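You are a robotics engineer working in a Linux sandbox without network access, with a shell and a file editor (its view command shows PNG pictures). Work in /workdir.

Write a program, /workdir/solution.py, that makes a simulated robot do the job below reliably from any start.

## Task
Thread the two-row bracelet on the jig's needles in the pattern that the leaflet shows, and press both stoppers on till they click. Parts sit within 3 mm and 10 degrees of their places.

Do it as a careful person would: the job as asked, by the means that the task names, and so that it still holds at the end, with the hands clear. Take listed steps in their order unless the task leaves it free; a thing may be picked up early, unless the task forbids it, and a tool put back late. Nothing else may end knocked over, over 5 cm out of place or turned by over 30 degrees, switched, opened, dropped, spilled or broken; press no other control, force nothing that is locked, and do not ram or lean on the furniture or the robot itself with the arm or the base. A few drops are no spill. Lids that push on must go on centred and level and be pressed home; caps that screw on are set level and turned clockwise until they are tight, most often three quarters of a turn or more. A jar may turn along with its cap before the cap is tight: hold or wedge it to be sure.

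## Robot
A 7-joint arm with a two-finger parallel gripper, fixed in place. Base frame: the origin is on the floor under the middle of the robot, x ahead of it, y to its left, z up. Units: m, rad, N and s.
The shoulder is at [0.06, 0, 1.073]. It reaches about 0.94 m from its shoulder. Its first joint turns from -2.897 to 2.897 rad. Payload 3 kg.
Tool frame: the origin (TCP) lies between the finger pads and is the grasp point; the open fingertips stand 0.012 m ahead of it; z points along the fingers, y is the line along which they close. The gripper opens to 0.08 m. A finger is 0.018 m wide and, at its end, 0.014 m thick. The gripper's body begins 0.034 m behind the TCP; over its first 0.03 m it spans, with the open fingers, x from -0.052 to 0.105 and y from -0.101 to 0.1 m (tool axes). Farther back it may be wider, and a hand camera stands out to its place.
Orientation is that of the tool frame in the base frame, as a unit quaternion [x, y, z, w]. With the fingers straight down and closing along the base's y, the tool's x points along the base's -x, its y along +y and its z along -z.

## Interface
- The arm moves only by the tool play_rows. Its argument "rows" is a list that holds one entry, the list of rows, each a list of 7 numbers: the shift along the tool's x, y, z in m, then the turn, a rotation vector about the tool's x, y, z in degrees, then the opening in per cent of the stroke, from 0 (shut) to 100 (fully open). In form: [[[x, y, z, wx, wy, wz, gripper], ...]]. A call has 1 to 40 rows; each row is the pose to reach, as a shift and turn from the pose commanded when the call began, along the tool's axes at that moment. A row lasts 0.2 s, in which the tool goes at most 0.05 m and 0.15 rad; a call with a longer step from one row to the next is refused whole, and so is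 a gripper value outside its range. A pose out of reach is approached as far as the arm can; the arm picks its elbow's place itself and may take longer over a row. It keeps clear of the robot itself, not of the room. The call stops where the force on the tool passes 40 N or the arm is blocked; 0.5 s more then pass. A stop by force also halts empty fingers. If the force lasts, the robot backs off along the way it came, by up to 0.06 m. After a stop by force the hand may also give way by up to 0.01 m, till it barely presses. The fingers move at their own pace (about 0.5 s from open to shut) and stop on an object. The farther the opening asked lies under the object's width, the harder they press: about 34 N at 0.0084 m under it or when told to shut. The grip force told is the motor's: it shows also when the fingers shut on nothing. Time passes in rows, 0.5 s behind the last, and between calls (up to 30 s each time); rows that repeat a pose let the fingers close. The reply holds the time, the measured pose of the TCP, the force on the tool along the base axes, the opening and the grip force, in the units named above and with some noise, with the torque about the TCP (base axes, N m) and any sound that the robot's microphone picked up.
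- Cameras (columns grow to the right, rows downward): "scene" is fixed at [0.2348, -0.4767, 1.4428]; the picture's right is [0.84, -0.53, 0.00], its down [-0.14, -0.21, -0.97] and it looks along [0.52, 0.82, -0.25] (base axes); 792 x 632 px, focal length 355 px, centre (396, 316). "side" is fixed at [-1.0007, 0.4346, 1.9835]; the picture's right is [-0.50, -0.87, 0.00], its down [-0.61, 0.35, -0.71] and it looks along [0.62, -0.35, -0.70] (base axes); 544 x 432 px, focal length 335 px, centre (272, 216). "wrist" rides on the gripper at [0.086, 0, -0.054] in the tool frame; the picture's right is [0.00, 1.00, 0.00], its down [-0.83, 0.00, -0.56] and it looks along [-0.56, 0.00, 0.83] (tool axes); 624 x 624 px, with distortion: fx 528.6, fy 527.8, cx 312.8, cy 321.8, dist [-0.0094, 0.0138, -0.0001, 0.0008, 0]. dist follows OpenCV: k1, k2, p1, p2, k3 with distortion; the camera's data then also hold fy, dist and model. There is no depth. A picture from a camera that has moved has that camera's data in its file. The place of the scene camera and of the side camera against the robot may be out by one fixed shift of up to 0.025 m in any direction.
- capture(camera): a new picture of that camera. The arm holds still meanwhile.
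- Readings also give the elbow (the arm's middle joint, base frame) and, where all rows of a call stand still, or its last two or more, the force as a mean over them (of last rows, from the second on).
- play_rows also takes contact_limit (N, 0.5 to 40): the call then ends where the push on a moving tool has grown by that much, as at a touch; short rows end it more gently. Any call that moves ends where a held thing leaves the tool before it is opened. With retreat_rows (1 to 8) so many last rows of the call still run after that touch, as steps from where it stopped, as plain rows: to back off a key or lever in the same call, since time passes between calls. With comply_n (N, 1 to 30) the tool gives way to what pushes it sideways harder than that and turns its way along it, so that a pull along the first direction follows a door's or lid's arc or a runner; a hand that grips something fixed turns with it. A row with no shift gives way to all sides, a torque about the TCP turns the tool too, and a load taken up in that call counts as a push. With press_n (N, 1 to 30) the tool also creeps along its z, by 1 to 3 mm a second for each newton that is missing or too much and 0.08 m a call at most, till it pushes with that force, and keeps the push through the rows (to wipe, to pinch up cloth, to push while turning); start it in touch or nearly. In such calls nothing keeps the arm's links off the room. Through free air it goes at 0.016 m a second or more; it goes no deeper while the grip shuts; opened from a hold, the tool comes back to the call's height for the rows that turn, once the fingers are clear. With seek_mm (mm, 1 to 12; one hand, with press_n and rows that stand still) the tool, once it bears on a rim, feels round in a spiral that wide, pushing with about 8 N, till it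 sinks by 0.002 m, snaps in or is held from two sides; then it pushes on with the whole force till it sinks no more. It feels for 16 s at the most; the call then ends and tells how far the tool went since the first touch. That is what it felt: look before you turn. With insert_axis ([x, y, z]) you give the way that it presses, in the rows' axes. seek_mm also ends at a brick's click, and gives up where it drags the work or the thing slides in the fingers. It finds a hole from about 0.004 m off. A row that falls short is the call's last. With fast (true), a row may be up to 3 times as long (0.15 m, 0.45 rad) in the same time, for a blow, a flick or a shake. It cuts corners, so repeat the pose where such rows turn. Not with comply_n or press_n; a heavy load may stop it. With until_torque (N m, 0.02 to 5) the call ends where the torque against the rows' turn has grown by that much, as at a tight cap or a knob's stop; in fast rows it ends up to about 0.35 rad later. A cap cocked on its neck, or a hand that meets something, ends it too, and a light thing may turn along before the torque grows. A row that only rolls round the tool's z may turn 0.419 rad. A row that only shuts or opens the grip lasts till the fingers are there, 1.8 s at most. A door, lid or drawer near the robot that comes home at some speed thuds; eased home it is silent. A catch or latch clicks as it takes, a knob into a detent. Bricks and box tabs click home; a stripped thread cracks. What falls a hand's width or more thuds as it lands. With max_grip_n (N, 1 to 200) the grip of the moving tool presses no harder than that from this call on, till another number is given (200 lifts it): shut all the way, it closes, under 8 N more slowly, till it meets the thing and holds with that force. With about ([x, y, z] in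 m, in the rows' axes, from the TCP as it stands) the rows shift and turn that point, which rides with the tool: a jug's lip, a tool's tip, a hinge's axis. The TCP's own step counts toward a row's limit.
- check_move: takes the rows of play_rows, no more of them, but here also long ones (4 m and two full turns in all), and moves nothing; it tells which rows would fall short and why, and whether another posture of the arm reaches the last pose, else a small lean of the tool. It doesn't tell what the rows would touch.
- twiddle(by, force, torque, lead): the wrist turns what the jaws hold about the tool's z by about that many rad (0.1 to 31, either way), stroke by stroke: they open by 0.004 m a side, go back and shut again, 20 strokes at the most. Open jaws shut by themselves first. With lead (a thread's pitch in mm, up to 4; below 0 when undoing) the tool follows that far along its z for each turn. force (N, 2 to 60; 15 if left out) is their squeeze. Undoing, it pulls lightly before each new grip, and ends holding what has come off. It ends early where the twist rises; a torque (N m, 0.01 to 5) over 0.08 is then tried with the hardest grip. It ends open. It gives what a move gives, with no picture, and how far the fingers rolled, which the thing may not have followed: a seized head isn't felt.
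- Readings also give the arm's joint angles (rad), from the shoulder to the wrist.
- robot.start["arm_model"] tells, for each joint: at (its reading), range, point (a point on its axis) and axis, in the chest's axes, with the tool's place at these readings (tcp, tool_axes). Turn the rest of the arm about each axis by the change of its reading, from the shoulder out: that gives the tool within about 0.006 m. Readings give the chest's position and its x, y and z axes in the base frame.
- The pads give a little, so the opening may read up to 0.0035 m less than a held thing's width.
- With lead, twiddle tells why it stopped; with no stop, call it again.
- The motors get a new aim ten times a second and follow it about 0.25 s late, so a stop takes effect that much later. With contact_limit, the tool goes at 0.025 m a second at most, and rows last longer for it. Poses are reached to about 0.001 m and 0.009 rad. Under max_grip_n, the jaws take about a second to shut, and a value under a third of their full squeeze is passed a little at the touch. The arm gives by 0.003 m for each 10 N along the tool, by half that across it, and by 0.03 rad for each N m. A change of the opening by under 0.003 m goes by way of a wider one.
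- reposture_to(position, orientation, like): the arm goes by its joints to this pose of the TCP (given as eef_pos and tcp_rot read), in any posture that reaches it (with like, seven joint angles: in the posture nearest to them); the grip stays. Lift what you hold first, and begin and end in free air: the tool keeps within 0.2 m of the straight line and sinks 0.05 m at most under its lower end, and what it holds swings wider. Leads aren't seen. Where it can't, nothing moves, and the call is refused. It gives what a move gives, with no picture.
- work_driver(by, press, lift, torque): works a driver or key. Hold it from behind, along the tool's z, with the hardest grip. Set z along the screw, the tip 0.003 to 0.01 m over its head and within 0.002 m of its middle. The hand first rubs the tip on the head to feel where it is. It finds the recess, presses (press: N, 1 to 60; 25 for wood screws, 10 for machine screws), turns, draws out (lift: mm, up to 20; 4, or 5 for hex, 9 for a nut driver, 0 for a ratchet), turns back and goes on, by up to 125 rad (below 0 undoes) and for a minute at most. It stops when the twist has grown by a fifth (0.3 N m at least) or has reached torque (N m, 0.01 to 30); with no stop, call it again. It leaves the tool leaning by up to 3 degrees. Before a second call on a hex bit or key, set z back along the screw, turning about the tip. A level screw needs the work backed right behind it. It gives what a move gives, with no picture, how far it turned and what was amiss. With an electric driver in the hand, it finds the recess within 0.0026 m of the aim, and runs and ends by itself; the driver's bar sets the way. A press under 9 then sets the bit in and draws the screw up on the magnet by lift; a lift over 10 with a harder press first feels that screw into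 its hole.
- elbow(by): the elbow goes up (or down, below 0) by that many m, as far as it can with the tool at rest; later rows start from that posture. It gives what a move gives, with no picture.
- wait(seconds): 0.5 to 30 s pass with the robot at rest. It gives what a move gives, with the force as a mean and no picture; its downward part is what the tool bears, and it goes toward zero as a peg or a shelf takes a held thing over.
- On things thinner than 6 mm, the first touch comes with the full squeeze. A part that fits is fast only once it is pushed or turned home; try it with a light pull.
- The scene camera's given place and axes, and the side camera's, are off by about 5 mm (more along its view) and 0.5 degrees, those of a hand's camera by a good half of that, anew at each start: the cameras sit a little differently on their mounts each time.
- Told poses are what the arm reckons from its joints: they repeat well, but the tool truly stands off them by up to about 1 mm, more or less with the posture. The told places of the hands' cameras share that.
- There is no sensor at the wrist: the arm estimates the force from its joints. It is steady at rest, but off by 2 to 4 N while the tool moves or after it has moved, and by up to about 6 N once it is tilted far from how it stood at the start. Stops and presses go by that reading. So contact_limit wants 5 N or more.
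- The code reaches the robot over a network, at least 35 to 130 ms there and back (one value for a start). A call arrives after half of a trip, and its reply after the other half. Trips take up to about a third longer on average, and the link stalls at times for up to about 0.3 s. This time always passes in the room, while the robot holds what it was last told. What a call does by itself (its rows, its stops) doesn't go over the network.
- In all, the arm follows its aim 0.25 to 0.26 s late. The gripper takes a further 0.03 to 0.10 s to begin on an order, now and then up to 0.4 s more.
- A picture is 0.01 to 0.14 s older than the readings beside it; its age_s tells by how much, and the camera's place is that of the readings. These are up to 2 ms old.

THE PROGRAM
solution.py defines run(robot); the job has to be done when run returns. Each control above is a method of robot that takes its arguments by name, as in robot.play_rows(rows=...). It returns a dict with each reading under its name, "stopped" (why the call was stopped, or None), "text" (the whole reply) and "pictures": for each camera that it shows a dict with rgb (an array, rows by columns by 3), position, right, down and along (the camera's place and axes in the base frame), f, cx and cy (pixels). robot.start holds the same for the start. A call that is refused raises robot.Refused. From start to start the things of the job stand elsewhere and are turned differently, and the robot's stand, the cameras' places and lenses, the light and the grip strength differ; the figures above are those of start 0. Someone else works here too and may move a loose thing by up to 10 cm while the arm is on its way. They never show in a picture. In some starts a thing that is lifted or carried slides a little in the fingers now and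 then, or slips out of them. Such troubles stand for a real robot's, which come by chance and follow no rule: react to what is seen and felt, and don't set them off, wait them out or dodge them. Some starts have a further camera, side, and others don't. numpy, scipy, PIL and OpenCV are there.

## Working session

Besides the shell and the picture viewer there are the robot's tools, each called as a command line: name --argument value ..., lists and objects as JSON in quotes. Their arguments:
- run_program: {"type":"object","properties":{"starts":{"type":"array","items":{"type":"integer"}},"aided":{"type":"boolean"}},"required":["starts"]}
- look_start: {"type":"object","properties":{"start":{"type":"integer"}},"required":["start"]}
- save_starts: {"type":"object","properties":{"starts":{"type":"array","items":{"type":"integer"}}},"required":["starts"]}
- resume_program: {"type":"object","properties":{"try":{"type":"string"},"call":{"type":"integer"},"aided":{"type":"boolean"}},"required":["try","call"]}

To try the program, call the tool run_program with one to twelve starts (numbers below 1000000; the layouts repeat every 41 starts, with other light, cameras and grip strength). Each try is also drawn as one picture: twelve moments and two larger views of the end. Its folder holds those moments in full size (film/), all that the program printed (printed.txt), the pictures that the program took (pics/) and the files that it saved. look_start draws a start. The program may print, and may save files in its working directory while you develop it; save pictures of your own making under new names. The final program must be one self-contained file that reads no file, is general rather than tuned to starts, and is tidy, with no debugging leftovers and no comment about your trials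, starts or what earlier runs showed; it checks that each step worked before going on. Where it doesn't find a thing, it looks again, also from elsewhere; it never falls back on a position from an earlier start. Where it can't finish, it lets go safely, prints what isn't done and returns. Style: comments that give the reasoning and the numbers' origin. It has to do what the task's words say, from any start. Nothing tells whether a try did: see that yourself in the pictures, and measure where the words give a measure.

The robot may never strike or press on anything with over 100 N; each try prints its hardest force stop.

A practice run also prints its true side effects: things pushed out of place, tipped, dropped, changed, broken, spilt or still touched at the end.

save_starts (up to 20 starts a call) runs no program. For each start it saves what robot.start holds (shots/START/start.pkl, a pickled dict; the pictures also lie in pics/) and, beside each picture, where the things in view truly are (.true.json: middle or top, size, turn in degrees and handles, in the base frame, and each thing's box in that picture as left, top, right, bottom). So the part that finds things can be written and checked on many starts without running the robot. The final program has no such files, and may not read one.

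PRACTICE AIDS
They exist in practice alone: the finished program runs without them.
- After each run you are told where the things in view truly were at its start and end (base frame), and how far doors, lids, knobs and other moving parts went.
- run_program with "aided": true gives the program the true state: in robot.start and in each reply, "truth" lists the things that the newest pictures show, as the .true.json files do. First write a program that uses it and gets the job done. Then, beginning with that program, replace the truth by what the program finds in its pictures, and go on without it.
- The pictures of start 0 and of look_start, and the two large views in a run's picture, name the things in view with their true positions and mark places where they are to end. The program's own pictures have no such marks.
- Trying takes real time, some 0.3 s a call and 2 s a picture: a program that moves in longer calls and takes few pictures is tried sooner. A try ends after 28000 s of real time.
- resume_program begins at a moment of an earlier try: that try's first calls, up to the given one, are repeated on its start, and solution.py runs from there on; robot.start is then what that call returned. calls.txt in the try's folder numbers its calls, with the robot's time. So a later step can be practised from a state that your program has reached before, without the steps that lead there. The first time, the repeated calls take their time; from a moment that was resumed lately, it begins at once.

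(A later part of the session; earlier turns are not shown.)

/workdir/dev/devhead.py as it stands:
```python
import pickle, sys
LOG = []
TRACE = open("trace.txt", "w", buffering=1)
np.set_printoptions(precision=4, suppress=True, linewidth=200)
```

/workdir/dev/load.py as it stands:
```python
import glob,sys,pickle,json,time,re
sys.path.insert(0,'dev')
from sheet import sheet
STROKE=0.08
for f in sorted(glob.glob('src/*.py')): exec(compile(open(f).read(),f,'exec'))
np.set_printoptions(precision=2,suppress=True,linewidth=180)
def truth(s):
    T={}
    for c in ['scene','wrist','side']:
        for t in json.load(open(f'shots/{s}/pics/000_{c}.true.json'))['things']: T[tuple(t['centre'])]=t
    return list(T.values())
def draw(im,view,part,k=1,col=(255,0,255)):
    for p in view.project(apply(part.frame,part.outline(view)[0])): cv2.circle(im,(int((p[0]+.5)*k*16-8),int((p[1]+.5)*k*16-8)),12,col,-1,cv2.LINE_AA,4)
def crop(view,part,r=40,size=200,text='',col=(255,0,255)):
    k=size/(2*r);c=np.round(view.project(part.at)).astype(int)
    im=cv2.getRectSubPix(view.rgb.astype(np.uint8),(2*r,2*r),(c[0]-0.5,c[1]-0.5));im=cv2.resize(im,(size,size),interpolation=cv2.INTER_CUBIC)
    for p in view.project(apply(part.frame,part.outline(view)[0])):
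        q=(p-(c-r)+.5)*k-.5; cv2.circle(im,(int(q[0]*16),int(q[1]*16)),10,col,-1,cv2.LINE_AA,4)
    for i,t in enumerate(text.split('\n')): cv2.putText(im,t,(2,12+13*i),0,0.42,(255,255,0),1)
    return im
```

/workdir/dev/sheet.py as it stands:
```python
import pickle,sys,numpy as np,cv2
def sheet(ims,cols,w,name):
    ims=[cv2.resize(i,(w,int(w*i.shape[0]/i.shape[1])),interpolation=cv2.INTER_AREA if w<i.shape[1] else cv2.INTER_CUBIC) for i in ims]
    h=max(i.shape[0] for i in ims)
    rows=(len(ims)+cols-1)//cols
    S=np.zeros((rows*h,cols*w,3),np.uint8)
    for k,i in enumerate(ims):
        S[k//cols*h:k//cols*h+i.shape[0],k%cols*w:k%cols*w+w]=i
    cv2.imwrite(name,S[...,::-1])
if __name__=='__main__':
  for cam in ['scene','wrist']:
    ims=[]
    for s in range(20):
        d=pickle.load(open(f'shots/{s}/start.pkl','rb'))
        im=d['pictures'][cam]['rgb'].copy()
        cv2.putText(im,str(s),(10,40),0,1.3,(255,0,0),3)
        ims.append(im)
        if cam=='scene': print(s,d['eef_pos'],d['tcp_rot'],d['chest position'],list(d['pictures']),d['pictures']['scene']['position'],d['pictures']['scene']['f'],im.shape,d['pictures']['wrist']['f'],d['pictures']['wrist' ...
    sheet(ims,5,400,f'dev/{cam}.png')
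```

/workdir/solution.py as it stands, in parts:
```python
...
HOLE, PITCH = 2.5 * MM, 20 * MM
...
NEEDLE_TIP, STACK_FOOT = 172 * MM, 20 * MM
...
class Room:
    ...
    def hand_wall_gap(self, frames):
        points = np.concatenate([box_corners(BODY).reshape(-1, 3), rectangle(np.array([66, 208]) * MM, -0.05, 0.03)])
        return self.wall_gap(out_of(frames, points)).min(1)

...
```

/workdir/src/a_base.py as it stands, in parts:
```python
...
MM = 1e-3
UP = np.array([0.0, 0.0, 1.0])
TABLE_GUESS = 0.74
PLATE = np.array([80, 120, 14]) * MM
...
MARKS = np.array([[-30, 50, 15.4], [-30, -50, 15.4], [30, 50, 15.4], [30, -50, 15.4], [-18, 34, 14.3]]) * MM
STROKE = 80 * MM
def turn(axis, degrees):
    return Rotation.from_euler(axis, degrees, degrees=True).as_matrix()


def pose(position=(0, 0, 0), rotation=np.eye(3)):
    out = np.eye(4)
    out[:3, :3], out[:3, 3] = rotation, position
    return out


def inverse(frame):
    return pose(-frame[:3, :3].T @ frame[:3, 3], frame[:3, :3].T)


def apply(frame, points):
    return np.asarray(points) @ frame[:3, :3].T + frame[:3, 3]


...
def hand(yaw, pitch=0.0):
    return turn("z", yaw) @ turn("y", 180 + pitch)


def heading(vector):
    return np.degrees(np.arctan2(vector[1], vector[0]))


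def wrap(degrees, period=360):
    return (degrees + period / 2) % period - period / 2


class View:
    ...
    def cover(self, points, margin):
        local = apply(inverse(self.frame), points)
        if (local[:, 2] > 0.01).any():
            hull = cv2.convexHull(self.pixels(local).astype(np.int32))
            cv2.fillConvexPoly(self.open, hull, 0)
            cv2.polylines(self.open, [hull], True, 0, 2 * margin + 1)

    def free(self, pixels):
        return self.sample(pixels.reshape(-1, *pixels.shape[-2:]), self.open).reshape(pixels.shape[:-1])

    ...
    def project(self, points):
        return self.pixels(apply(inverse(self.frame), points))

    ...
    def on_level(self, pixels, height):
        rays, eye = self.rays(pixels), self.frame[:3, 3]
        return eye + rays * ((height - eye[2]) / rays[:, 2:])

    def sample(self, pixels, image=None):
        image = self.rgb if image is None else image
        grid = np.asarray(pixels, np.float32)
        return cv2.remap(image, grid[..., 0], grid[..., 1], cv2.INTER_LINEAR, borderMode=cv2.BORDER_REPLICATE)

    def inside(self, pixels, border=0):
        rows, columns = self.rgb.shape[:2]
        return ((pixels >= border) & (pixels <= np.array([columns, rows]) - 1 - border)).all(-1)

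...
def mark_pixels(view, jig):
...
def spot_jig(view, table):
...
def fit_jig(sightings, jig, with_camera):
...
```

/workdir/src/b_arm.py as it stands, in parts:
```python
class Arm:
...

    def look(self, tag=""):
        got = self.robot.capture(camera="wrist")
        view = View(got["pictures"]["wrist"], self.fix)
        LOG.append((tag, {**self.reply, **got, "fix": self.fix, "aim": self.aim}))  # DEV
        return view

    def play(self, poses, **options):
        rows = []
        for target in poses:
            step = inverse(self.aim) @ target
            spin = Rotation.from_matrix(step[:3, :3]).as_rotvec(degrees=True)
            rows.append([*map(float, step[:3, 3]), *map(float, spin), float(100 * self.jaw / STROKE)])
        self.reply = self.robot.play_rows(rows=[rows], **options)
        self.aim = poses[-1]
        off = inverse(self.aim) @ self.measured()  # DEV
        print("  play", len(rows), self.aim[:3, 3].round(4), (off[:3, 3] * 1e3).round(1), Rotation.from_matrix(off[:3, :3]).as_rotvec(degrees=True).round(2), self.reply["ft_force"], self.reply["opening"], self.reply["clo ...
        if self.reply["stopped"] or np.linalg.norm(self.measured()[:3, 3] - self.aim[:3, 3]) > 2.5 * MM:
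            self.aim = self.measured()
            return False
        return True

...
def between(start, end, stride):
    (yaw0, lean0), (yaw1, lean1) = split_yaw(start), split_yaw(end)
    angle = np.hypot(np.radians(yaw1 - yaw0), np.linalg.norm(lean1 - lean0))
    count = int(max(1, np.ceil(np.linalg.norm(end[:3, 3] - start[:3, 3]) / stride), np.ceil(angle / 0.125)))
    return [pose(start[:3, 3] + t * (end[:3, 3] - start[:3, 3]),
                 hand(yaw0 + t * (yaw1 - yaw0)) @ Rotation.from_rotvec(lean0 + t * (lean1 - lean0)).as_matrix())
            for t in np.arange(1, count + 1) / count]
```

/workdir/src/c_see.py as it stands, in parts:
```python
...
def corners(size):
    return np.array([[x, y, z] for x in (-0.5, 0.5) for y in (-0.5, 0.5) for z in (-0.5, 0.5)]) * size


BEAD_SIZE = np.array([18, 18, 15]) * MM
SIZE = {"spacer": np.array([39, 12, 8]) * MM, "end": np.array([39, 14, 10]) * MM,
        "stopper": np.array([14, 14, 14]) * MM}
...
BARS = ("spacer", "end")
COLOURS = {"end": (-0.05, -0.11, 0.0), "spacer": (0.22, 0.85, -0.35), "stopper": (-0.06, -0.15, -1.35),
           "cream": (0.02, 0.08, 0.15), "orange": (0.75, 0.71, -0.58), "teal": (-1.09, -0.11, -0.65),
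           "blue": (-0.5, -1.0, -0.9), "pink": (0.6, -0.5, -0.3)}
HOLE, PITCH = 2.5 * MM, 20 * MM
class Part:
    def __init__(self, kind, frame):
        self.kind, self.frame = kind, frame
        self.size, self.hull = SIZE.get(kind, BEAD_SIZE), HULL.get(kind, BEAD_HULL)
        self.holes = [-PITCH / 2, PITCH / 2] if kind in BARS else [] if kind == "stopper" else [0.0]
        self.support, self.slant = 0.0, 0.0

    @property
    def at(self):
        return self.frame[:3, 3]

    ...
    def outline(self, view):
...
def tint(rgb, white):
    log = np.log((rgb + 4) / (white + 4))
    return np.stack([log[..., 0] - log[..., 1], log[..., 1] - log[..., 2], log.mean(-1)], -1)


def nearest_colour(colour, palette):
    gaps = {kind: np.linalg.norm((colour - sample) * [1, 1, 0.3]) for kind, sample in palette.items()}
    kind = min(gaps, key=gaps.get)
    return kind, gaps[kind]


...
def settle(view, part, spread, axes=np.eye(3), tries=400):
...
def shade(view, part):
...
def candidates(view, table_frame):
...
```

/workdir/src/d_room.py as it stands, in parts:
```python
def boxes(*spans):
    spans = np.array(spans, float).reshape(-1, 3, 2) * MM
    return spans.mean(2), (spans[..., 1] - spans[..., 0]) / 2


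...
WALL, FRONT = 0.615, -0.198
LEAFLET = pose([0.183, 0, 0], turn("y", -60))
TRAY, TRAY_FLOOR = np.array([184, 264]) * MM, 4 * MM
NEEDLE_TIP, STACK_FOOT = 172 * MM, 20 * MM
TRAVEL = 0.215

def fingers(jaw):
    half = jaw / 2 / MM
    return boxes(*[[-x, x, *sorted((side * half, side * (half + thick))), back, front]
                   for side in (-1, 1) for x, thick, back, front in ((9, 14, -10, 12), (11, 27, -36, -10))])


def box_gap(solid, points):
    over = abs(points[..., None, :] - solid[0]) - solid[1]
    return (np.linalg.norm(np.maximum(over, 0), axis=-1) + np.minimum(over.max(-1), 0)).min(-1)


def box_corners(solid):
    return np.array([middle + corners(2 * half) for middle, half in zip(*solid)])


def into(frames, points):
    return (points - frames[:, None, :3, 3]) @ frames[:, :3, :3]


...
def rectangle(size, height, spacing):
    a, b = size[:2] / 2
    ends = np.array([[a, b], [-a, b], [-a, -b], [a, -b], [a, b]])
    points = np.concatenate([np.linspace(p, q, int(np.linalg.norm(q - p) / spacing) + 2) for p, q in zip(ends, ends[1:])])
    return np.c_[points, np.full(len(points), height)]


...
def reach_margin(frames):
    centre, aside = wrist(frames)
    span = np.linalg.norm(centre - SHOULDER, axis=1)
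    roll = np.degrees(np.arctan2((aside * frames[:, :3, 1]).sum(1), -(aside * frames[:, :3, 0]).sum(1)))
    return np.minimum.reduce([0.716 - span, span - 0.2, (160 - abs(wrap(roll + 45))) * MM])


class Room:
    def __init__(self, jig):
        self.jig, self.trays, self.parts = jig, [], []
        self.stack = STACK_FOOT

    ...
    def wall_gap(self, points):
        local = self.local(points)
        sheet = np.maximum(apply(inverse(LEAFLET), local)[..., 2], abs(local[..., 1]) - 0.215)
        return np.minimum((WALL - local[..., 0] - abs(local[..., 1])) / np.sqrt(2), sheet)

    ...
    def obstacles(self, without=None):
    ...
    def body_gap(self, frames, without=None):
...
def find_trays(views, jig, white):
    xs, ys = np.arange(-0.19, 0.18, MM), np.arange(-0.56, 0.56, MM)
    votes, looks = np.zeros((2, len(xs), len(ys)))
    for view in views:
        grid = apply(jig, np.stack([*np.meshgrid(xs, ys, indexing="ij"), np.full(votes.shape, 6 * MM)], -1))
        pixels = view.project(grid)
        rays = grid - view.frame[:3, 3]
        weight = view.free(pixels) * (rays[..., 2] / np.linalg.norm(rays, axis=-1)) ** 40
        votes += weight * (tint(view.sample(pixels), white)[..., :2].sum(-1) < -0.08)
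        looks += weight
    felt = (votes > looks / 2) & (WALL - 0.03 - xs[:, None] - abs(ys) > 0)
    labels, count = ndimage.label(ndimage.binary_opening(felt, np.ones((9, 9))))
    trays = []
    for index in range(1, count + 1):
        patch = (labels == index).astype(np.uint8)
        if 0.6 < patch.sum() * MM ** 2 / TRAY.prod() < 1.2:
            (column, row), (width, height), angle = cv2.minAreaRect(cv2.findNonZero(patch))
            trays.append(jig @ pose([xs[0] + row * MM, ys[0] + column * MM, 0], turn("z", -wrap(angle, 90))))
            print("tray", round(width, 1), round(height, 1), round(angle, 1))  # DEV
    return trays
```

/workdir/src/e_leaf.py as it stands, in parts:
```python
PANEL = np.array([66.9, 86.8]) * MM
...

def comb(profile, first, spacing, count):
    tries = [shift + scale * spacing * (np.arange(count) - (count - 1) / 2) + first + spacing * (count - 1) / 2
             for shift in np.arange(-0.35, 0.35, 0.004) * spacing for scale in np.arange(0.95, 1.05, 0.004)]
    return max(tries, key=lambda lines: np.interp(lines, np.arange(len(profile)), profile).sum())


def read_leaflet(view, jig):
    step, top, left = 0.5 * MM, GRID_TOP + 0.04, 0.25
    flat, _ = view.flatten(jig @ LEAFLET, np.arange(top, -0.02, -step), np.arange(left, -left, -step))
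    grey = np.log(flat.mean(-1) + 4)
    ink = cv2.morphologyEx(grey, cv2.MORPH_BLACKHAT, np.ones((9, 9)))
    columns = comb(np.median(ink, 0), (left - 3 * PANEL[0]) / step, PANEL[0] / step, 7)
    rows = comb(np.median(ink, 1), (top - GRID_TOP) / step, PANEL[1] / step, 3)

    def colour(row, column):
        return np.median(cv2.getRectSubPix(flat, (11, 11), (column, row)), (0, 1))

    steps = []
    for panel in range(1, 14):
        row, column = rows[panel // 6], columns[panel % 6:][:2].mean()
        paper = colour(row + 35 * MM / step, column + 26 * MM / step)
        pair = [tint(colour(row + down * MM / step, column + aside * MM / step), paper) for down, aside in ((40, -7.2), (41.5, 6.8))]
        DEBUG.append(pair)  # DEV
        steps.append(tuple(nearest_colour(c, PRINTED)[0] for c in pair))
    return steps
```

View /workdir/dev/a.png

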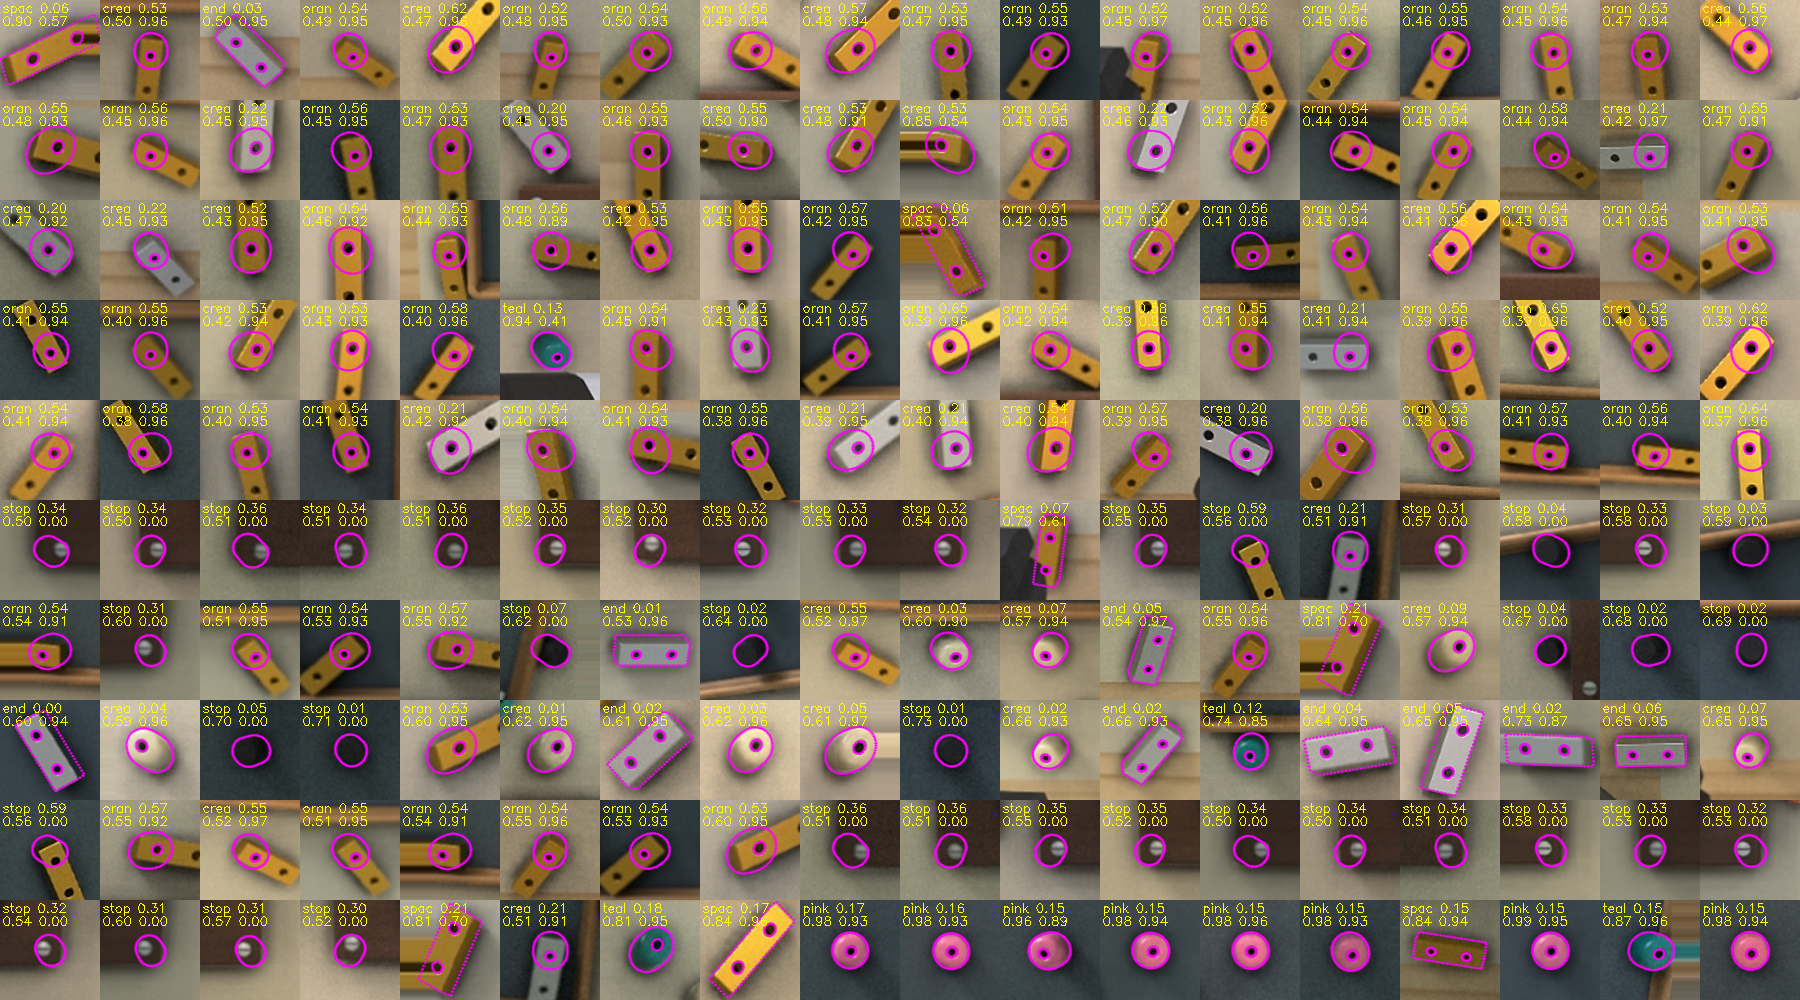

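```bash
cd /workdir && python - <<'E'
s=open('src/e_leaf.py').read()
a=s.index('def comb'); b=s.index('def read_leaflet')
s=s[:a]+s[b:]
a=s.index('    columns = comb'); b=s.index('    def colour')
s=s[:a]+'''    down, across = np.median(ink, 1), np.median(ink, 0)
    grids = [left / step + shift + scale * PANEL[0] / step * np.arange(-3, 4)
             for shift in range(-45, 46) for scale in np.arange(0.96, 1.04, 0.004)]
    columns = max(grids, key=lambda lines: np.interp(lines, np.arange(len(across)), across).sum())
    rows = 40 + down[40:120].argmax() + np.arange(3) * np.diff(columns).mean() * PANEL[1] / PANEL[0]

'''+s[b:]
s=s.replace("        DEBUG.append(pair)  # DEV\n","")
s=s.replace('''    return steps''','''    paired = all((a == b or {a, b} <= BEADS) and a != "paper" for a, b in steps)
    height = sum(SIZE.get(a, BEAD_SIZE)[2] for a, _ in steps[:-1])
    fits = steps[-1] == ("stopper", "stopper") and abs(STACK_FOOT + height - STACK_TOP) < 4 * MM
    return steps if paired and fits else None''')
open('src/e_leaf.py','w').write(s)
c=open('src/c_see.py').read()
c=c.replace('''"blue": (-0.5, -1.0, -0.9), "pink": (0.6, -0.5, -0.3)}''','''"blue": (-0.43, -1.01, -0.76), "pink": (0.61, -0.39, -0.1), "plate": (0.21, 0.05, -1.0)}
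BEADS = {"cream", "orange", "teal", "blue", "pink"}''')
c=c.replace('''        self.support, self.slant = 0.0, 0.0
''','''        self.support, self.bore, self.blur, self.failures = 0.0, 0.0, np.inf, 0
''')
open('src/c_see.py','w').write(c)
r=open('src/d_room.py').read()
r=r.replace('''NEEDLE_TIP, STACK_FOOT = 172 * MM, 20 * MM''','''NEEDLE_TIP, STACK_FOOT, STACK_TOP = 172 * MM, 20 * MM, 162 * MM''')
r=r.replace('''def fingers(jaw):
    half = jaw / 2 / MM
    return boxes(*[[-x, x, *sorted((side * half, side * (half + thick))), back, front]''','''def fingers(jaw, travel=0.0):
    half = jaw / 2 / MM
    return boxes(*[[-x, x, *sorted((side * (half - travel / MM), side * (half + thick))), back, front]''')
r=r.replace("TRAY, TRAY_FLOOR = np.array([184, 264]) * MM","TRAY, TRAY_FLOOR = np.array([180, 260]) * MM")
r=r.replace('''    def __init__(self, jig):
        self.jig, self.trays, self.parts = jig, [], []''','''    def __init__(self, jig, white=None):
        self.jig, self.white, self.trays, self.parts = jig, white, [], []''')
r=r.replace('''            print("tray", round(width, 1), round(height, 1), round(angle, 1))  # DEV\n''','')
open('src/d_room.py','w').write(r)
b=open('src/b_arm.py').read()
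b=b.replace('''        LOG.append((tag''','''        for solid in box_corners(fingers(self.reply["opening"])):
            view.cover(apply(view.told @ inverse(self.mount) if self.fix is None else view.told @ inverse(self.mount), solid), margin)
        LOG.append((tag''').replace('def look(self, tag=""):','def look(self, tag="", margin=10):').replace("view.told @ inverse(self.mount) if self.fix is None else view.told @ inverse(self.mount)","view.tool").replace('''        for solid in''','''        view.tool = view.told @ inverse(self.mount)
        for solid in''')
open('src/b_arm.py','w').write(b)
E
cat > src/f_find.py <<'E'


def genuine(view, part, white):
    kind, gap = nearest_colour(tint(shade(view, part), white), COLOURS)
    bored = part.bore > 0.6 or not part.holes
    return kind == part.kind and gap < 0.25 and part.support > 0.45 and bored


def fit_resting(view, room, kind, frame):
    part = Part(kind, frame.copy())
    part.at[:] = view.on_level([view.project(part.at)], room.floor(part.at) + part.size[2] / 2)[0]
    settle(view, part, [1.5 * MM, 1.5 * MM, 0, 0, 0, 0.08 * (kind in BARS)], tries=200)
    ray = part.at - view.frame[:3, 3]
    part.blur = np.linalg.norm(ray)
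    return part if genuine(view, part, room.white) else None


def in_sight(view, part):
    return view.free(view.project(apply(part.frame, part.outline(view)[0]))).mean()


def update_parts(view, room, target=None):
    view.cover(apply(room.jig, corners(np.array([18 * MM, 39 * MM, room.stack - STACK_FOOT])) + UP * (room.stack + STACK_FOOT) / 2), 3)
    kept = []
    for old in room.parts:
        ray = old.at - view.frame[:3, 3]
        clear = in_sight(view, old) > 0.95 and -ray[2] > 0.75 * np.linalg.norm(ray)
        if clear or old is target:
            new = fit_resting(view, room, old.kind, old.frame)
            if new is None:
                trace("lost", old.kind, room.local(old.at))  # DEV
                continue
            if new.blur < old.blur or old is target or np.linalg.norm(new.at - old.at) > 4 * MM:
                old.frame, old.blur, old.support, old.bore = new.frame, new.blur, new.support, new.bore
        kept.append(old)
    for is_bar, x, y, yaw, _ in sorted(candidates(view, room.jig), key=lambda c: (not c[0], -c[4])):
        spot = apply(room.jig, [x, y, 9 * MM])
        probe = Part("end" if is_bar else "cream", pose(spot, room.jig[:3, :3] @ turn("z", yaw)))
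        taken = any(box_gap((np.zeros((1, 3)), part.size[None] / 2), apply(inverse(part.frame), spot)) < 3 * MM for part in kept)
        if taken or in_sight(view, probe) < 0.9 or room.wall_gap(spot) < 5 * MM or x < FRONT:
            continue
        kind = nearest_colour(tint(shade(view, probe), room.white), COLOURS)[0]
        if kind != "plate" and (kind in BARS) == is_bar:
            part = fit_resting(view, room, kind, probe.frame)
            if part is not None:
                trace("new", kind, room.local(part.at), round(part.support, 2), round(part.bore, 2))  # DEV
                kept.append(part)
    room.parts = kept
E
cat > src/g_plan.py <<'E'


TIP_HALF, TIP_AHEAD, TIP_CLEAR = 9 * MM, 12 * MM, 1.8 * MM


class Grasp:
    def __init__(self, part, frame, jaw, width, cost):
        self.part, self.frame, self.jaw, self.width, self.cost = part, frame, jaw, width, cost


def raised(frame, height):
    return pose(frame[:3, 3] + height * UP, frame[:3, :3])


def shortfall(value, wanted):
    return np.maximum(0, 1 - value / wanted) ** 2


def closing_ways(part):
    if part.kind not in BARS:
        return [(yaw, part.size[0], 0) for yaw in range(0, 360, 5)]
    along = heading(part.frame[:3, 0])
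    across = [(along + half + skew, part.size[1], skew) for half in (0, 180) for skew in (0, -10, 10, -20, 20, -30, 30)]
    return across + [(along + quarter + skew, part.size[0], skew) for quarter in (90, 270) for skew in (0, -8, 8)]


def plan_grasp(room, part, like=None):
    floor = room.floor(part.at)
    points, radii = room.obstacles(part)
    near = np.linalg.norm(points - part.at, axis=1) < 0.075
    points, radii = np.r_[points[near], [part.at + UP]], np.r_[radii[near], 0]
    usual = heading(room.jig[:3, 0]) + 90
    ways = [(*way, pitch) for way in closing_ways(part) for pitch in (0, -8, 8, -16, 16, -24, 24, 32)]
    if like is not None:
        ways = [way for way in ways if Rotation.from_matrix(like.frame[:3, :3].T @ hand(way[0], way[3])).magnitude() < 0.1]
    if not ways:
        return None
    frames = np.array([pose(part.at - 6 * MM * hand(yaw, pitch)[:, 2], hand(yaw, pitch)) for yaw, _, _, pitch in ways])
    body = room.body_gap(frames, part)
    reach = np.minimum.reduce([reach_margin(np.array([raised(f, h) for f in frames])) for h in (0, 0.1, TRAVEL)])
    costs = np.array([abs(pitch) / 12 + abs(skew) / 12 + 1.5 * (width > 30 * MM) + abs(wrap(yaw - usual)) / 200
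                      for yaw, width, skew, pitch in ways])
    costs += 8 * shortfall(body, 25 * MM) + 4 * shortfall(reach, 25 * MM) + 3 * part.failures
    best = None
    for index in np.argsort(costs):
        if best is not None and costs[index] > best.cost:
            break
        if body[index] < 6 * MM or reach[index] < 2 * MM:
            continue
        (yaw, width, skew, pitch), rotation = ways[index], frames[index, :3, :3]
        down = -rotation[2]
        length = part.size[0] if part.kind in BARS and width < 30 * MM else 0
        sides = TIP_HALF if length else part.size[1] / 2
        span = width / np.cos(np.radians(skew)) + 2 * sides * abs(np.tan(np.radians(skew)))
        aside, lift = (a.ravel() * MM for a in np.meshgrid(np.arange(-6, 6.1, 1.5) * (1.5 if length else 1), (0, 2, 4)))
        drop = part.at[2] - floor - TIP_CLEAR - lift
        ahead = (TIP_HALF * abs(down[0]) + TIP_AHEAD * down[2] - drop - aside * down[0]) / down[2]
        tools = np.array([pose(part.at - rotation @ [x, 0, z], rotation) for x, z in zip(aside, ahead)])
        overlap = TIP_AHEAD - ahead + part.size[2] / 2
        hold = 6 * shortfall(overlap / part.size[2], 0.8) + (aside / (9 * MM if length else 4 * MM)) ** 2 * 0.6 + lift / (2 * MM)
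        hold[overlap < max(3.5 * MM, 0.6 * part.size[2] * (part.kind in BEADS))] = np.inf
        local = into(tools, points)
        for slack, price in ((6 * MM, 0), (4 * MM, 0.5), (2.5 * MM, 1.5)):
            jaw = span + 2 * slack
            gap = (box_gap(fingers(jaw, slack), local) - radii).min(1)
            total = np.where(gap > 0.5 * MM, costs[index] + hold + price + 5 * shortfall(gap, 5 * MM), np.inf)
            if total.min() < (np.inf if best is None else best.cost):
                best = Grasp(part, tools[total.argmin()], jaw, width, total.min())
                best.info = dict(yaw=round(wrap(yaw - usual)), pitch=pitch, skew=skew, w=round(width * 1e3), aside=round(aside[total.argmin()] * 1e3, 1), lift=round(lift[total.argmin()] * 1e3), slack=slack * 1e3, gap=round(gap[total.argmin()] * 1e3, 1), body=round(body[index] * 1e3), reach=round(reach[index] * 1e3), cost=round(total.min(), 1))  # DEV
                best.info = " ".join(f"{k}={v}" for k, v in best.info.items())  # DEV
    return best
E
cat >> dev/devhead.py <<'E'
def trace(*a): print(*a, file=TRACE)
E
sed -i 's/^STROKE=0.08/def trace(*a): pass/' dev/load.py
cat > dev/t.py <<'E'
exec(open('dev/load.py').read())
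TRUE=[('end','end'),('teal','cream'),('spacer',)*2,('cream','orange'),('spacer',)*2,('orange','teal'),('teal','orange'),('spacer',)*2,('orange','cream'),('spacer',)*2,('cream','teal'),('end',)*2,('stopper',)*2]
from collections import Counter
rooms={}
for run in sorted(glob.glob('runs/00[79]_start*')):
    L=pickle.load(open(run+'/log.pkl','rb')); s=int(run.split('start')[1])
    if 'jig' not in L[0][1]: continue
    jig=L[0][1]['jig']; fix=L[-1][1]['fix']
    V={t:View(r['pictures']['wrist'],fix) for t,r in L}
    for t,r in L:
        T=pose(r['eef_pos'],Rotation.from_quat(r['tcp_rot']).as_matrix())
        for b in box_corners(fingers(0.08)): V[t].cover(apply(T,b),8)
    st=read_leaflet(V['leaf'],jig)
    ring=apply(jig,rectangle(PLATE+0.04,0,0.004))
    cols=np.concatenate([v.sample(v.project(ring)[None])[0][v.inside(v.project(ring))] for t,v in V.items() if t.startswith('cal')])
    room=Room(jig,np.median(cols,0))
    S=[v for t,v in V.items() if t.startswith('sur')]
    room.trays=find_trays(S,jig,room.white)
    t0=time.time()
    for v in S: update_parts(v,room)
    print(s,st==TRUE,len(room.parts),sorted(Counter(p.kind for p in room.parts).items()),round(time.time()-t0,1))
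    t0=time.time()
    for p in room.parts:
        if p.kind in('blue','pink'): continue
        g=plan_grasp(room,p)
        if g is None or g.cost>3: print('    ',p.kind,room.local(p.at)*1e3,g and g.info)
    print('    plan time',round(time.time()-t0,1))
    rooms[s]=(jig,room.white,room.trays,[(p.kind,p.frame) for p in room.parts])
pickle.dump(rooms,open('dev/rooms.pkl','wb'))
E
time python dev/t.py
```

```text
0 True 23 [('blue', 2), ('cream', 4), ('end', 2), ('orange', 4), ('pink', 1), ('spacer', 4), ('stopper', 2), ('teal', 4)] 2.9
     end [  76.1  -184.38    9.  ] yaw=80 pitch=0 skew=0 w=14 aside=0.0 lift=4 slack=6.0 gap=0.8 body=25 reach=29 cost=7.3
     cream [166.24 231.31   7.5 ] yaw=105 pitch=24 skew=0 w=18 aside=-1.5 lift=0 slack=6.0 gap=38.1 body=14 reach=20 cost=4.5
     cream [158.17 314.8    7.5 ] None
    plan time 4.2
2 True 23 [('blue', 2), ('cream', 4), ('end', 2), ('orange', 4), ('pink', 1), ('spacer', 4), ('stopper', 2), ('teal', 4)] 3.0
     spacer [  60.17 -262.25    8.  ] yaw=-100 pitch=-16 skew=8 w=39 aside=0.0 lift=0 slack=6.0 gap=0.8 body=26 reach=120 cost=8.5
     teal [105.97 423.65   7.5 ] yaw=-49 pitch=-16 skew=0 w=18 aside=0.0 lift=0 slack=6.0 gap=36.6 body=20 reach=9 cost=3.6
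    plan time 4.0
5 True 23 [('blue', 2), ('cream', 4), ('end', 2), ('orange', 4), ('pink', 1), ('spacer', 4), ('stopper', 2), ('teal', 4)] 3.0
     spacer [  47.68 -430.97    4.  ] yaw=-107 pitch=-8 skew=-20 w=12 aside=2.3 lift=0 slack=6.0 gap=7.5 body=24 reach=116 cost=3.1
     cream [10.62 72.62  7.5 ] yaw=19 pitch=16 skew=0 w=18 aside=6.0 lift=0 slack=4.0 gap=1.0 body=8 reach=144 cost=10.3
     teal [103.62 403.1    7.5 ] None
     orange [159.09 286.84   7.5 ] yaw=94 pitch=24 skew=0 w=18 aside=-1.5 lift=0 slack=6.0 gap=953.8 body=21 reach=20 cost=3.0
    plan time 3.7
9 True 23 [('blue', 2), ('cream', 4), ('end', 2), ('orange', 4), ('pink', 1), ('spacer', 4), ('stopper', 2), ('teal', 4)] 3.0
     spacer [ 161.62 -364.3     4.  ] yaw=-149 pitch=-16 skew=20 w=12 aside=6.8 lift=0 slack=6.0 gap=32.2 body=16 reach=57 cost=5.3
     stopper [  58.59 -393.29   11.  ] yaw=5 pitch=24 skew=0 w=14 aside=0.0 lift=0 slack=4.0 gap=2.2 body=28 reach=111 cost=4.4
     orange [15.11 74.27  7.5 ] yaw=15 pitch=16 skew=0 w=18 aside=6.0 lift=0 slack=6.0 gap=3.4 body=10 reach=140 cost=6.6
    plan time 4.0
11 True 23 [('blue', 2), ('cream', 4), ('end', 2), ('orange', 4), ('pink', 1), ('spacer', 4), ('stopper', 2), ('teal', 4)] 2.9
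     spacer [  63.72 -243.97    8.  ] yaw=83 pitch=0 skew=0 w=39 aside=6.0 lift=0 slack=6.0 gap=1.7 body=39 reach=22 cost=5.5
     spacer [  20.23 -428.89    4.  ] yaw=-152 pitch=0 skew=-30 w=12 aside=9.0 lift=0 slack=4.0 gap=1.7 body=32 reach=81 cost=6.6
     teal [-88.3  380.97  11.5 ] yaw=0 pitch=0 skew=0 w=18 aside=0.0 lift=4 slack=6.0 gap=0.8 body=35 reach=121 cost=5.9
    plan time 4.5
13 True 23 [('blue', 2), ('cream', 4), ('end', 2), ('orange', 4), ('pink', 1), ('spacer', 4), ('stopper', 2), ('teal', 4)] 3.0
     stopper [ -93.69 -305.75   11.  ] yaw=-80 pitch=24 skew=0 w=14 aside=1.5 lift=0 slack=6.0 gap=2.9 body=29 reach=137 cost=3.8
     orange [-3.08 78.3   7.5 ] yaw=-170 pitch=0 skew=0 w=18 aside=-1.5 lift=0 slack=6.0 gap=5.8 body=13 reach=15 cost=3.5
     teal [112.81 418.53   7.5 ] yaw=-40 pitch=-16 skew=0 w=18 aside=0.0 lift=0 slack=6.0 gap=15.2 body=20 reach=6 cost=4.2
    plan time 4.8
15 True 23 [('blue', 2), ('cream', 4), ('end', 2), ('orange', 4), ('pink', 1), ('spacer', 4), ('stopper', 2), ('teal', 4)] 3.2
     spacer [-67.68  -0.25   4.  ] yaw=-98 pitch=-8 skew=0 w=39 aside=0.0 lift=0 slack=6.0 gap=13.6 body=18 reach=67 cost=3.5
     stopper [ 11.82 -72.25   7.  ] yaw=1 pitch=-16 skew=0 w=14 aside=-1.5 lift=0 slack=6.0 gap=4.1 body=14 reach=78 cost=3.2
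    plan time 4.8
16 True 23 [('blue', 2), ('cream', 4), ('end', 2), ('orange', 4), ('pink', 1), ('spacer', 4), ('stopper', 2), ('teal', 4)] 3.3
     spacer [  80.57 -421.51    4.  ] yaw=-166 pitch=-16 skew=8 w=39 aside=3.0 lift=0 slack=6.0 gap=5.1 body=12 reach=52 cost=7.4
     orange [-89.81 190.95  11.5 ] yaw=0 pitch=0 skew=0 w=18 aside=0.0 lift=4 slack=6.0 gap=0.8 body=31 reach=148 cost=5.9
     cream [109.8  419.44   7.5 ] yaw=-70 pitch=-24 skew=0 w=18 aside=1.5 lift=0 slack=6.0 gap=20.0 body=10 reach=17 cost=5.8
    plan time 4.6
19 True 23 [('blue', 2), ('cream', 4), ('end', 2), ('orange', 4), ('pink', 1), ('spacer', 4), ('stopper', 2), ('teal', 4)] 3.3
     spacer [  55.91 -367.54    8.  ] None
    plan time 3.8
23 True 23 [('blue', 2), ('cream', 4), ('end', 2), ('orange', 4), ('pink', 1), ('spacer', 4), ('stopper', 2), ('teal', 4)] 3.2
     end [  98.58 -444.16    5.  ] yaw=-150 pitch=-16 skew=30 w=14 aside=4.5 lift=0 slack=6.0 gap=48.6 body=8 reach=71 cost=8.6
    plan time 3.2
3 True 23 [('blue', 2), ('cream', 4), ('end', 2), ('orange', 4), ('pink', 1), ('spacer', 4), ('stopper', 2), ('teal', 4)] 3.2
     spacer [-56.03 -19.25   4.  ] None
    plan time 4.2
4 True 23 [('blue', 2), ('cream', 4), ('end', 2), ('orange', 4), ('pink', 1), ('spacer', 4), ('stopper', 2), ('teal', 4)] 3.1
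    plan time 3.3
7 True 23 [('blue', 2), ('cream', 4), ('end', 2), ('orange', 4), ('pink', 1), ('spacer', 4), ('stopper', 2), ('teal', 4)] 3.0
     spacer [ 166.78 -347.19    4.  ] yaw=-122 pitch=-8 skew=-20 w=12 aside=2.3 lift=0 slack=6.0 gap=42.2 body=19 reach=23 cost=3.6
    plan time 3.5
real	1m41.392s
user	1m35.421s
sys	0m4.750s
```

```bash
cd /workdir && cat > src/h_job.py <<'E'


class Unfinished(Exception):
    pass


class Job:
    def __init__(self, robot):
        self.robot, self.arm = robot, Arm(robot)
        self.room, self.surveys = None, 0

    @property
    def yaw(self):
        return heading(self.room.jig[:3, 0])

    def over_jig(self, yaw, pitch=0, back=0.0, height=TRAVEL):
        return pose(apply(self.room.jig, UP * height) + back * hand(self.yaw + yaw)[:, 0], hand(self.yaw + yaw, pitch))

    def sight(self, point, rotation, distance, row):
        ray = rotation @ self.arm.mount[:3, :3] @ [0, row, 1] / np.hypot(row, 1)
        return pose(apply(self.room.jig, point) - distance * ray - rotation @ self.arm.mount[:3, 3], rotation)

    def travel(self, target, **options):
        def lifted(frame):
            return raised(frame, max(0, self.room.jig[2, 3] + TRAVEL - frame[2, 3]))

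        def inward(frame):
            way = (self.room.jig[:3, 3] - frame[:3, 3]) * [1, 1, 0]
            return pose(frame[:3, 3] + way * min(1, 0.1 / max(np.linalg.norm(way), MM)), frame[:3, :3])

        start, end = lifted(self.arm.aim), lifted(target)
        direct = np.array(between(start, end, 0.02))
        ends_gap = self.room.hand_wall_gap(np.array([start, end])).min()
        cramped = self.room.hand_wall_gap(direct).min() < min(0.03, ends_gap - 2 * MM) or reach_margin(direct).min() < 2 * MM
        return self.arm.move(start, *([inward(start), inward(end)] if cramped else []), end, target, **options)

    def find_jig(self):
        arm = self.arm
        for radius, pitch in ((0.45, 8), (0.40, 0), (0.5, 16)):
            for azimuth in (15, 50, -25, -50, 0, 35, 70):
                sweep = np.linspace(heading(arm.aim[:3, 3]), azimuth, 5)[1:]
                arm.move(*[pose(turn("z", a) @ [radius, 0, 1.17], hand(a, pitch)) for a in sweep])
                jig = spot_jig(arm.look(f"search{azimuth}"), TABLE_GUESS)
                if jig is None:
                    continue
                self.room = Room(jig)
                arm.move(self.sight([0, 0, 0], hand(self.yaw, 20), 0.4, -0.1))
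                if np.isfinite(mark_pixels(arm.look("confirm"), jig)[:, 0]).sum() >= 4:
                    return
        raise Unfinished("the jig was not found")

    def calibrate(self):
        sightings, mat = [], []
        ring = apply(self.room.jig, rectangle(PLATE + 40 * MM, 0, 4 * MM))
        for stand in ((0, 20, 0, 0.36), (0,), (-60,), (55,), (170,), (125,), (90, -20, 0.08), (90, 25, -0.07, 0.225), (90,)):
            self.travel(self.over_jig(*stand))
            view = self.arm.look(f"cal{stand}")
            sightings.append((view, mark_pixels(view, self.room.jig)))
            mat.append(view.sample(view.project(ring)[None])[0][view.free(view.project(ring)) > 0])
        jig, self.arm.fix, miss = fit_jig(sightings, self.room.jig, True)
        trace("jig", jig[:3, 3], heading(jig[:3, 0]), miss, [int(np.isfinite(m[:, 0]).sum()) for _, m in sightings])  # DEV
        if miss > 1.5:
            raise Unfinished("the jig's marks do not agree between the views")
        self.room = Room(jig, np.median(np.concatenate(mat), 0))

    def read_pattern(self):
        for pitch, distance in ((-15, 0.45), (-22, 0.47), (-8, 0.45)):
            self.travel(self.sight([0.26, 0, 0.12], hand(self.yaw, pitch), distance, -0.12))
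            steps = read_leaflet(self.arm.look("leaf"), self.room.jig)
            if steps is not None:
                return steps
        raise Unfinished("the leaflet could not be read")

    def survey(self):
        room, views = self.room, []
        x, shift = ((-0.015, 0), (0.03, 0.07), (-0.06, -0.07))[self.surveys % 3]
        self.surveys += 1
        self.arm.jaw = STROKE
        for y in np.linspace(-0.38, 0.38, 5) + shift:
            stands = [self.sight([x, y, 0], hand(self.yaw, pitch), 0.39, -0.1) for pitch in (24, 16, 8, 0, -8, -16)]
            fit = (reach_margin(np.array(stands)) > 0.01) & (room.hand_wall_gap(np.array(stands)) > 0.02)
            if fit.any():
                self.travel(stands[fit.argmax()])
                views.append(self.arm.look(f"sur{y:.2f}"))
        trays = find_trays(views, room.jig, room.white)
        room.trays = trays if len(trays) >= len(room.trays) else room.trays
        for view in views:
            update_parts(view, room)

    def approach(self, grasp):
        arm, room, part = self.arm, self.room, grasp.part
        arm.jaw = grasp.jaw
        for height in (70 * MM, 20 * MM):
            move = self.travel if height > 50 * MM else arm.move
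            if not move(raised(grasp.frame, height)):
                return None
            update_parts(arm.look(f"{part.kind}_look{height / MM:.0f}", 3), room, part)
            trace("seen", part in room.parts, room.local(part.at) * 1e3, round(part.support, 2), round(part.bore, 2))  # DEV
            grasp = plan_grasp(room, part, grasp) if part in room.parts else None
            if grasp is None:
                return None
            trace("plan", grasp.info)  # DEV
            arm.jaw = grasp.jaw
        return grasp

    def pick(self, grasp):
        arm, part = self.arm, grasp.part
        if not (arm.move(raised(grasp.frame, 18 * MM)) and arm.move(grasp.frame, stride=6 * MM, contact_limit=8)):
            return None
        arm.jaw = 0
        arm.play([arm.aim])
        self.room.parts.remove(part)
        if not -4 * MM < arm.reply["opening"] - grasp.width < 1.5 * MM:
            arm.jaw = grasp.jaw
            arm.play([arm.aim])
            return None
        local = inverse(grasp.frame) @ part.frame
        spin = 90 * (grasp.width > 30 * MM)
        held = Part(part.kind, pose(local[:3, 3] * [1, 0, 1], grasp.frame[:3, :3].T @ hand(heading(np.cross(UP, grasp.frame[:3, 1]))) @ turn("y", 180) @ turn("z", spin)))
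        self.feel(held, "shut")  # DEV
        return held

    def feel(self, held, tag):
        view = self.arm.look(f"{held.kind}_{tag}", 0)
        LOG[-1][1]["held"] = held.frame.copy()  # DEV
        for spread in ([1.5 * MM, 0.5 * MM, 0, 0, 0, 0], [1.5 * MM, 0.5 * MM, 1.5 * MM, 0, 0.05, 0]):
            part = settle(view, Part(held.kind, view.tool @ held.frame), spread, view.tool[:3, :3])
            local = inverse(view.tool) @ part.frame
            trace("held", tag, held.at * 1e3, (local[:3, 3] - held.at) * 1e3, Rotation.from_matrix(local[:3, :3] @ held.frame[:3, :3].T).as_rotvec(degrees=True).round(1), round(part.support, 2), round(part.bore, 2))  # DEV
        marks = mark_pixels(view, self.room.jig)  # DEV
        if np.isfinite(marks[:, 0]).sum() >= 3:  # DEV
            trace("marks", np.nanmean(self.room.local(np.array([view.on_level([m], self.room.jig[2, 3] + k[2])[0] for m, k in zip(marks, MARKS)])) - MARKS, 0) * 1e3)  # DEV

    def fetch(self, kind):
        for _ in range(10):
            plans = [plan_grasp(self.room, part) for part in self.room.parts if part.kind == kind]
            if not any(plans):
                self.survey()
                continue
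            first = min(filter(None, plans), key=lambda plan: plan.cost)
            trace("FETCH", kind, self.room.local(first.part.at) * 1e3, first.info)  # DEV
            grasp = self.approach(first)
            held = grasp and self.pick(grasp)
            if held:
                return held
            first.part.failures += 1
        raise Unfinished(f"no {kind} could be picked up")

    def over_needle(self, held, y, bottom):
        part = self.room.jig @ pose([0, y, bottom + held.size[2] / 2])
        axis = held.frame[:3, 2] * -np.sign(held.frame[2, 2])
        pitch = np.degrees(np.arctan2(axis[0], -axis[2]))
        rotation = hand(self.yaw + (0 if abs(held.frame[1, 0]) > 0.7 and held.kind in BARS else 90), pitch)
        return pose(part[:3, 3] - rotation @ held.at, rotation)

    def thread(self, held, y):
        arm, room = self.arm, self.room
        if not self.travel(self.over_needle(held, y, NEEDLE_TIP + 8 * MM)):
            return False
        self.feel(held, "above")
        if held.kind == "stopper":
            arm.move(self.over_needle(held, y, room.stack + 3 * MM), stride=4 * MM, contact_limit=8)
            for depth in np.arange(2, -9, -1) * MM:
                arm.move(self.over_needle(held, y, room.stack + depth))
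                if "snap" in str(arm.reply.get("heard")):
                    break
        else:
            bottom = max(NEEDLE_TIP - 25 * MM, room.stack + 2.5 * MM)
            arm.move(self.over_needle(held, y, bottom), stride=4 * MM, contact_limit=8)
        arm.look(f"{held.kind}_in")  # DEV
        arm.jaw = arm.reply["opening"] + 10 * MM
        arm.play([arm.aim])
        return True

    def in_place(self, kind, y):
        part = Part(kind, self.room.jig @ pose([0, y, self.room.stack + SIZE.get(kind, BEAD_SIZE)[2] / 2], turn("z", 90)))
        self.arm.jaw = 0.06
        self.travel(self.sight([0, 0, self.room.stack], hand(self.yaw, -15), 0.16 + 0.8 * (STACK_TOP - self.room.stack), -0.1))
        view = self.arm.look(f"{kind}_front")
        LOG[-1][1]["part"] = part.frame.copy()  # DEV
        z = part.at[2]  # DEV
        part.holes = []
        settle(view, part, [0, 0.5 * MM, 2 * MM, 0, 0, 0], self.room.jig[:3, :3])
        trace("placed", kind, round((part.at[2] - z) * 1e3, 1), round(part.support, 2), nearest_colour(tint(shade(view, part), self.room.white), COLOURS))  # DEV
        return True

    def build(self):
        self.find_jig()
        self.calibrate()
        steps = self.read_pattern()
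        self.survey()
        LOG[0][1].update(jig=self.room.jig, white=self.room.white, trays=self.room.trays)  # DEV
        for left, right in steps:
            for kind, y in [(left, 0.0)] if left in BARS else [(left, PITCH / 2), (right, -PITCH / 2)]:
                for _ in range(5):
                    if self.thread(self.fetch(kind), y) and self.in_place(kind, y):
                        break
                else:
                    raise Unfinished(f"a {kind} would not go on")
            self.room.stack += SIZE.get(left, BEAD_SIZE)[2]


def run(robot):
    job = Job(robot)
    try:
        job.build()
        print("Done.")
    except Unfinished as reason:
        print("Not done:", reason)
    finally:  # DEV
        dump()  # DEV
E
cat > dev/devhead.py <<'E'
import pickle, sys, time
LOG = []
TRACE = open("trace.txt", "w", buffering=1)
np.set_printoptions(precision=2, suppress=True, linewidth=200)
def trace(*a): print(*a, file=TRACE)
def dump():
    out = []
    for tag, r in LOG:
        r = dict(r); p = dict(r["pictures"]["wrist"]); p["rgb"] = cv2.imencode(".jpg", np.asarray(p["rgb"]), [cv2.IMWRITE_JPEG_QUALITY, 97, cv2.IMWRITE_JPEG_SAMPLING_FACTOR, cv2.IMWRITE_JPEG_SAMPLING_FACTOR_444])[1]
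        r["pictures"] = {"wrist": p}; out.append((tag, r))
    pickle.dump(out, open("log.pkl", "wb"))
E
cat > dev/mk.sh <<'E'
cd /workdir; cat src/a_base.py dev/devhead.py src/[b-z]_*.py > solution.py; python -m py_compile solution.py
E
cat >> dev/load.py <<'E'
def log(run):
    L=pickle.load(open(run+'/log.pkl','rb'))
    for t,r in L:
        p=r['pictures']['wrist']
        if p['rgb'].ndim<3: p['rgb']=cv2.imdecode(p['rgb'],1)
    return L
E
cat > dev/show.py <<'E'
exec(open('dev/load.py').read())
L=log(sys.argv[1]); ims=[]
for i,(tag,r) in enumerate(L):
    sel=sys.argv[2]
    if re.fullmatch(r'[\d,-]+',sel):
        if not any(int(s.split('-')[0])<=i<=int(s.split('-')[-1]) for s in sel.split(',')): continue
    elif not re.search(sel,tag): continue
    im=r['pictures']['wrist']['rgb'].copy()
    if len(sys.argv)>5: x0,y0,x1,y1=map(int,sys.argv[5].split(',')); im=im[y0:y1,x0:x1].copy()
    cv2.putText(im,f'{i} {tag}',(5,22),0,0.7*im.shape[1]/624+0.15,(255,0,0),1+(im.shape[1]>400)); ims.append(im)
sheet(ims,int(sys.argv[3]),int(sys.argv[4]),'dev/a.png')
E
python - <<'E'
b=open('/workdir/src/b_arm.py').read()
b=b.replace('''        LOG.append((tag,''','''        trace("  look", len(LOG), tag)  # DEV
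        LOG.append((tag,''')
b=b.replace("self.aim[:3, 3].round(4), (off","(self.aim[:3, 3] * 1e3).round(1), (off")
open('/workdir/src/b_arm.py','w').write(b)
E
sh dev/mk.sh; df -h /workdir | tail -1; du -sh runs
```

```text
/dev/vda        252G  2.1G   80G   3% /
494M	runs
```

run_program --starts '[4]'

```text
start 4: the program ran to its end; ended at 561 s after 378 calls; force stops 0; side effects: none; picture: runs/010_start4/film.png
truly, at the start (base frame, m): end bar middle [0.396, 0.324, 0.745], turned 85.0 degrees; teal barrel bead middle [0.175, 0.408, 0.747], turned 4.0 degrees; cream barrel bead middle [0.342, 0.475, 0.747], turned -30.0 degrees; spacer bar middle [0.519, 0.263, 0.748], turned 64.0 degrees; cream barrel bead middle [0.074, 0.523, 0.747], turned 78.0 degrees; orange barrel bead middle [0.281, 0.742, 0.747], turned -69.0 degrees; spacer bar middle [0.699, 0.314, 0.744], turned 98.0 degrees; orange barrel bead middle [0.009, 0.605, 0.747], turned -45.0 degrees; teal barrel bead middle [0.114, 0.722, 0.747], turned -41.0 degrees; teal barrel bead middle [0.331, 0.315, 0.747], turned 133.0 degrees; orange barrel bead middle [0.356, 0.61, 0.747], turned -10.0 degrees; spacer bar middle [0.629, 0.339, 0.744], turned -141.0 degrees; orange barrel bead middle [0.208, 0.588, 0.751], turned 139.0 degrees; cream barrel bead middle [0.028, 0.654, 0.747], turned 144.0 degrees; spacer bar middle [0.291, 0.373, 0.744], turned -139.0 degrees; cream barrel bead middle [0.224, 0.39, 0.747], turned -106.0 degrees
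truly, at the end (base frame, m): end bar middle [0.396, 0.324, 0.745], turned 85.0 degrees; cream barrel bead middle [0.398, 0.414, 0.884], turned -66.0 degrees; spacer bar middle [0.405, 0.406, 0.872], turned -46.0 degrees; teal barrel bead middle [0.114, 0.722, 0.747], turned -41.0 degrees; spacer bar middle [0.406, 0.406, 0.849], turned -44.0 degrees; orange barrel bead middle [0.398, 0.413, 0.823], turned 149.0 degrees; spacer bar middle [0.406, 0.407, 0.811], turned -45.0 degrees; end bar middle [0.406, 0.405, 0.765], turned -49.0 degrees; bead stopper middle [0.664, 0.039, 0.747], turned -39.0 degrees; bead stopper middle [0.537, 0.179, 0.751], turned -148.0 degrees; blue barrel bead middle [0.171, 0.539, 0.751], turned -45.0 degrees; blue barrel bead middle [0.245, 0.612, 0.751], turned -45.0 degrees; barrel bead tray middle [0.208, 0.575, 0.745], turned -45.0 degrees; pink barrel bead middle [0.242, 0.542, 0.751], turned -45.0 degrees
solution.py:323: RuntimeWarning: invalid value encountered in remainder
  ahead = np.stack([np.interp((places + run[-1] / 400) % run[-1], run, c) for c in self.hull[ring].T], -1)
Not done: no teal could be picked up
```

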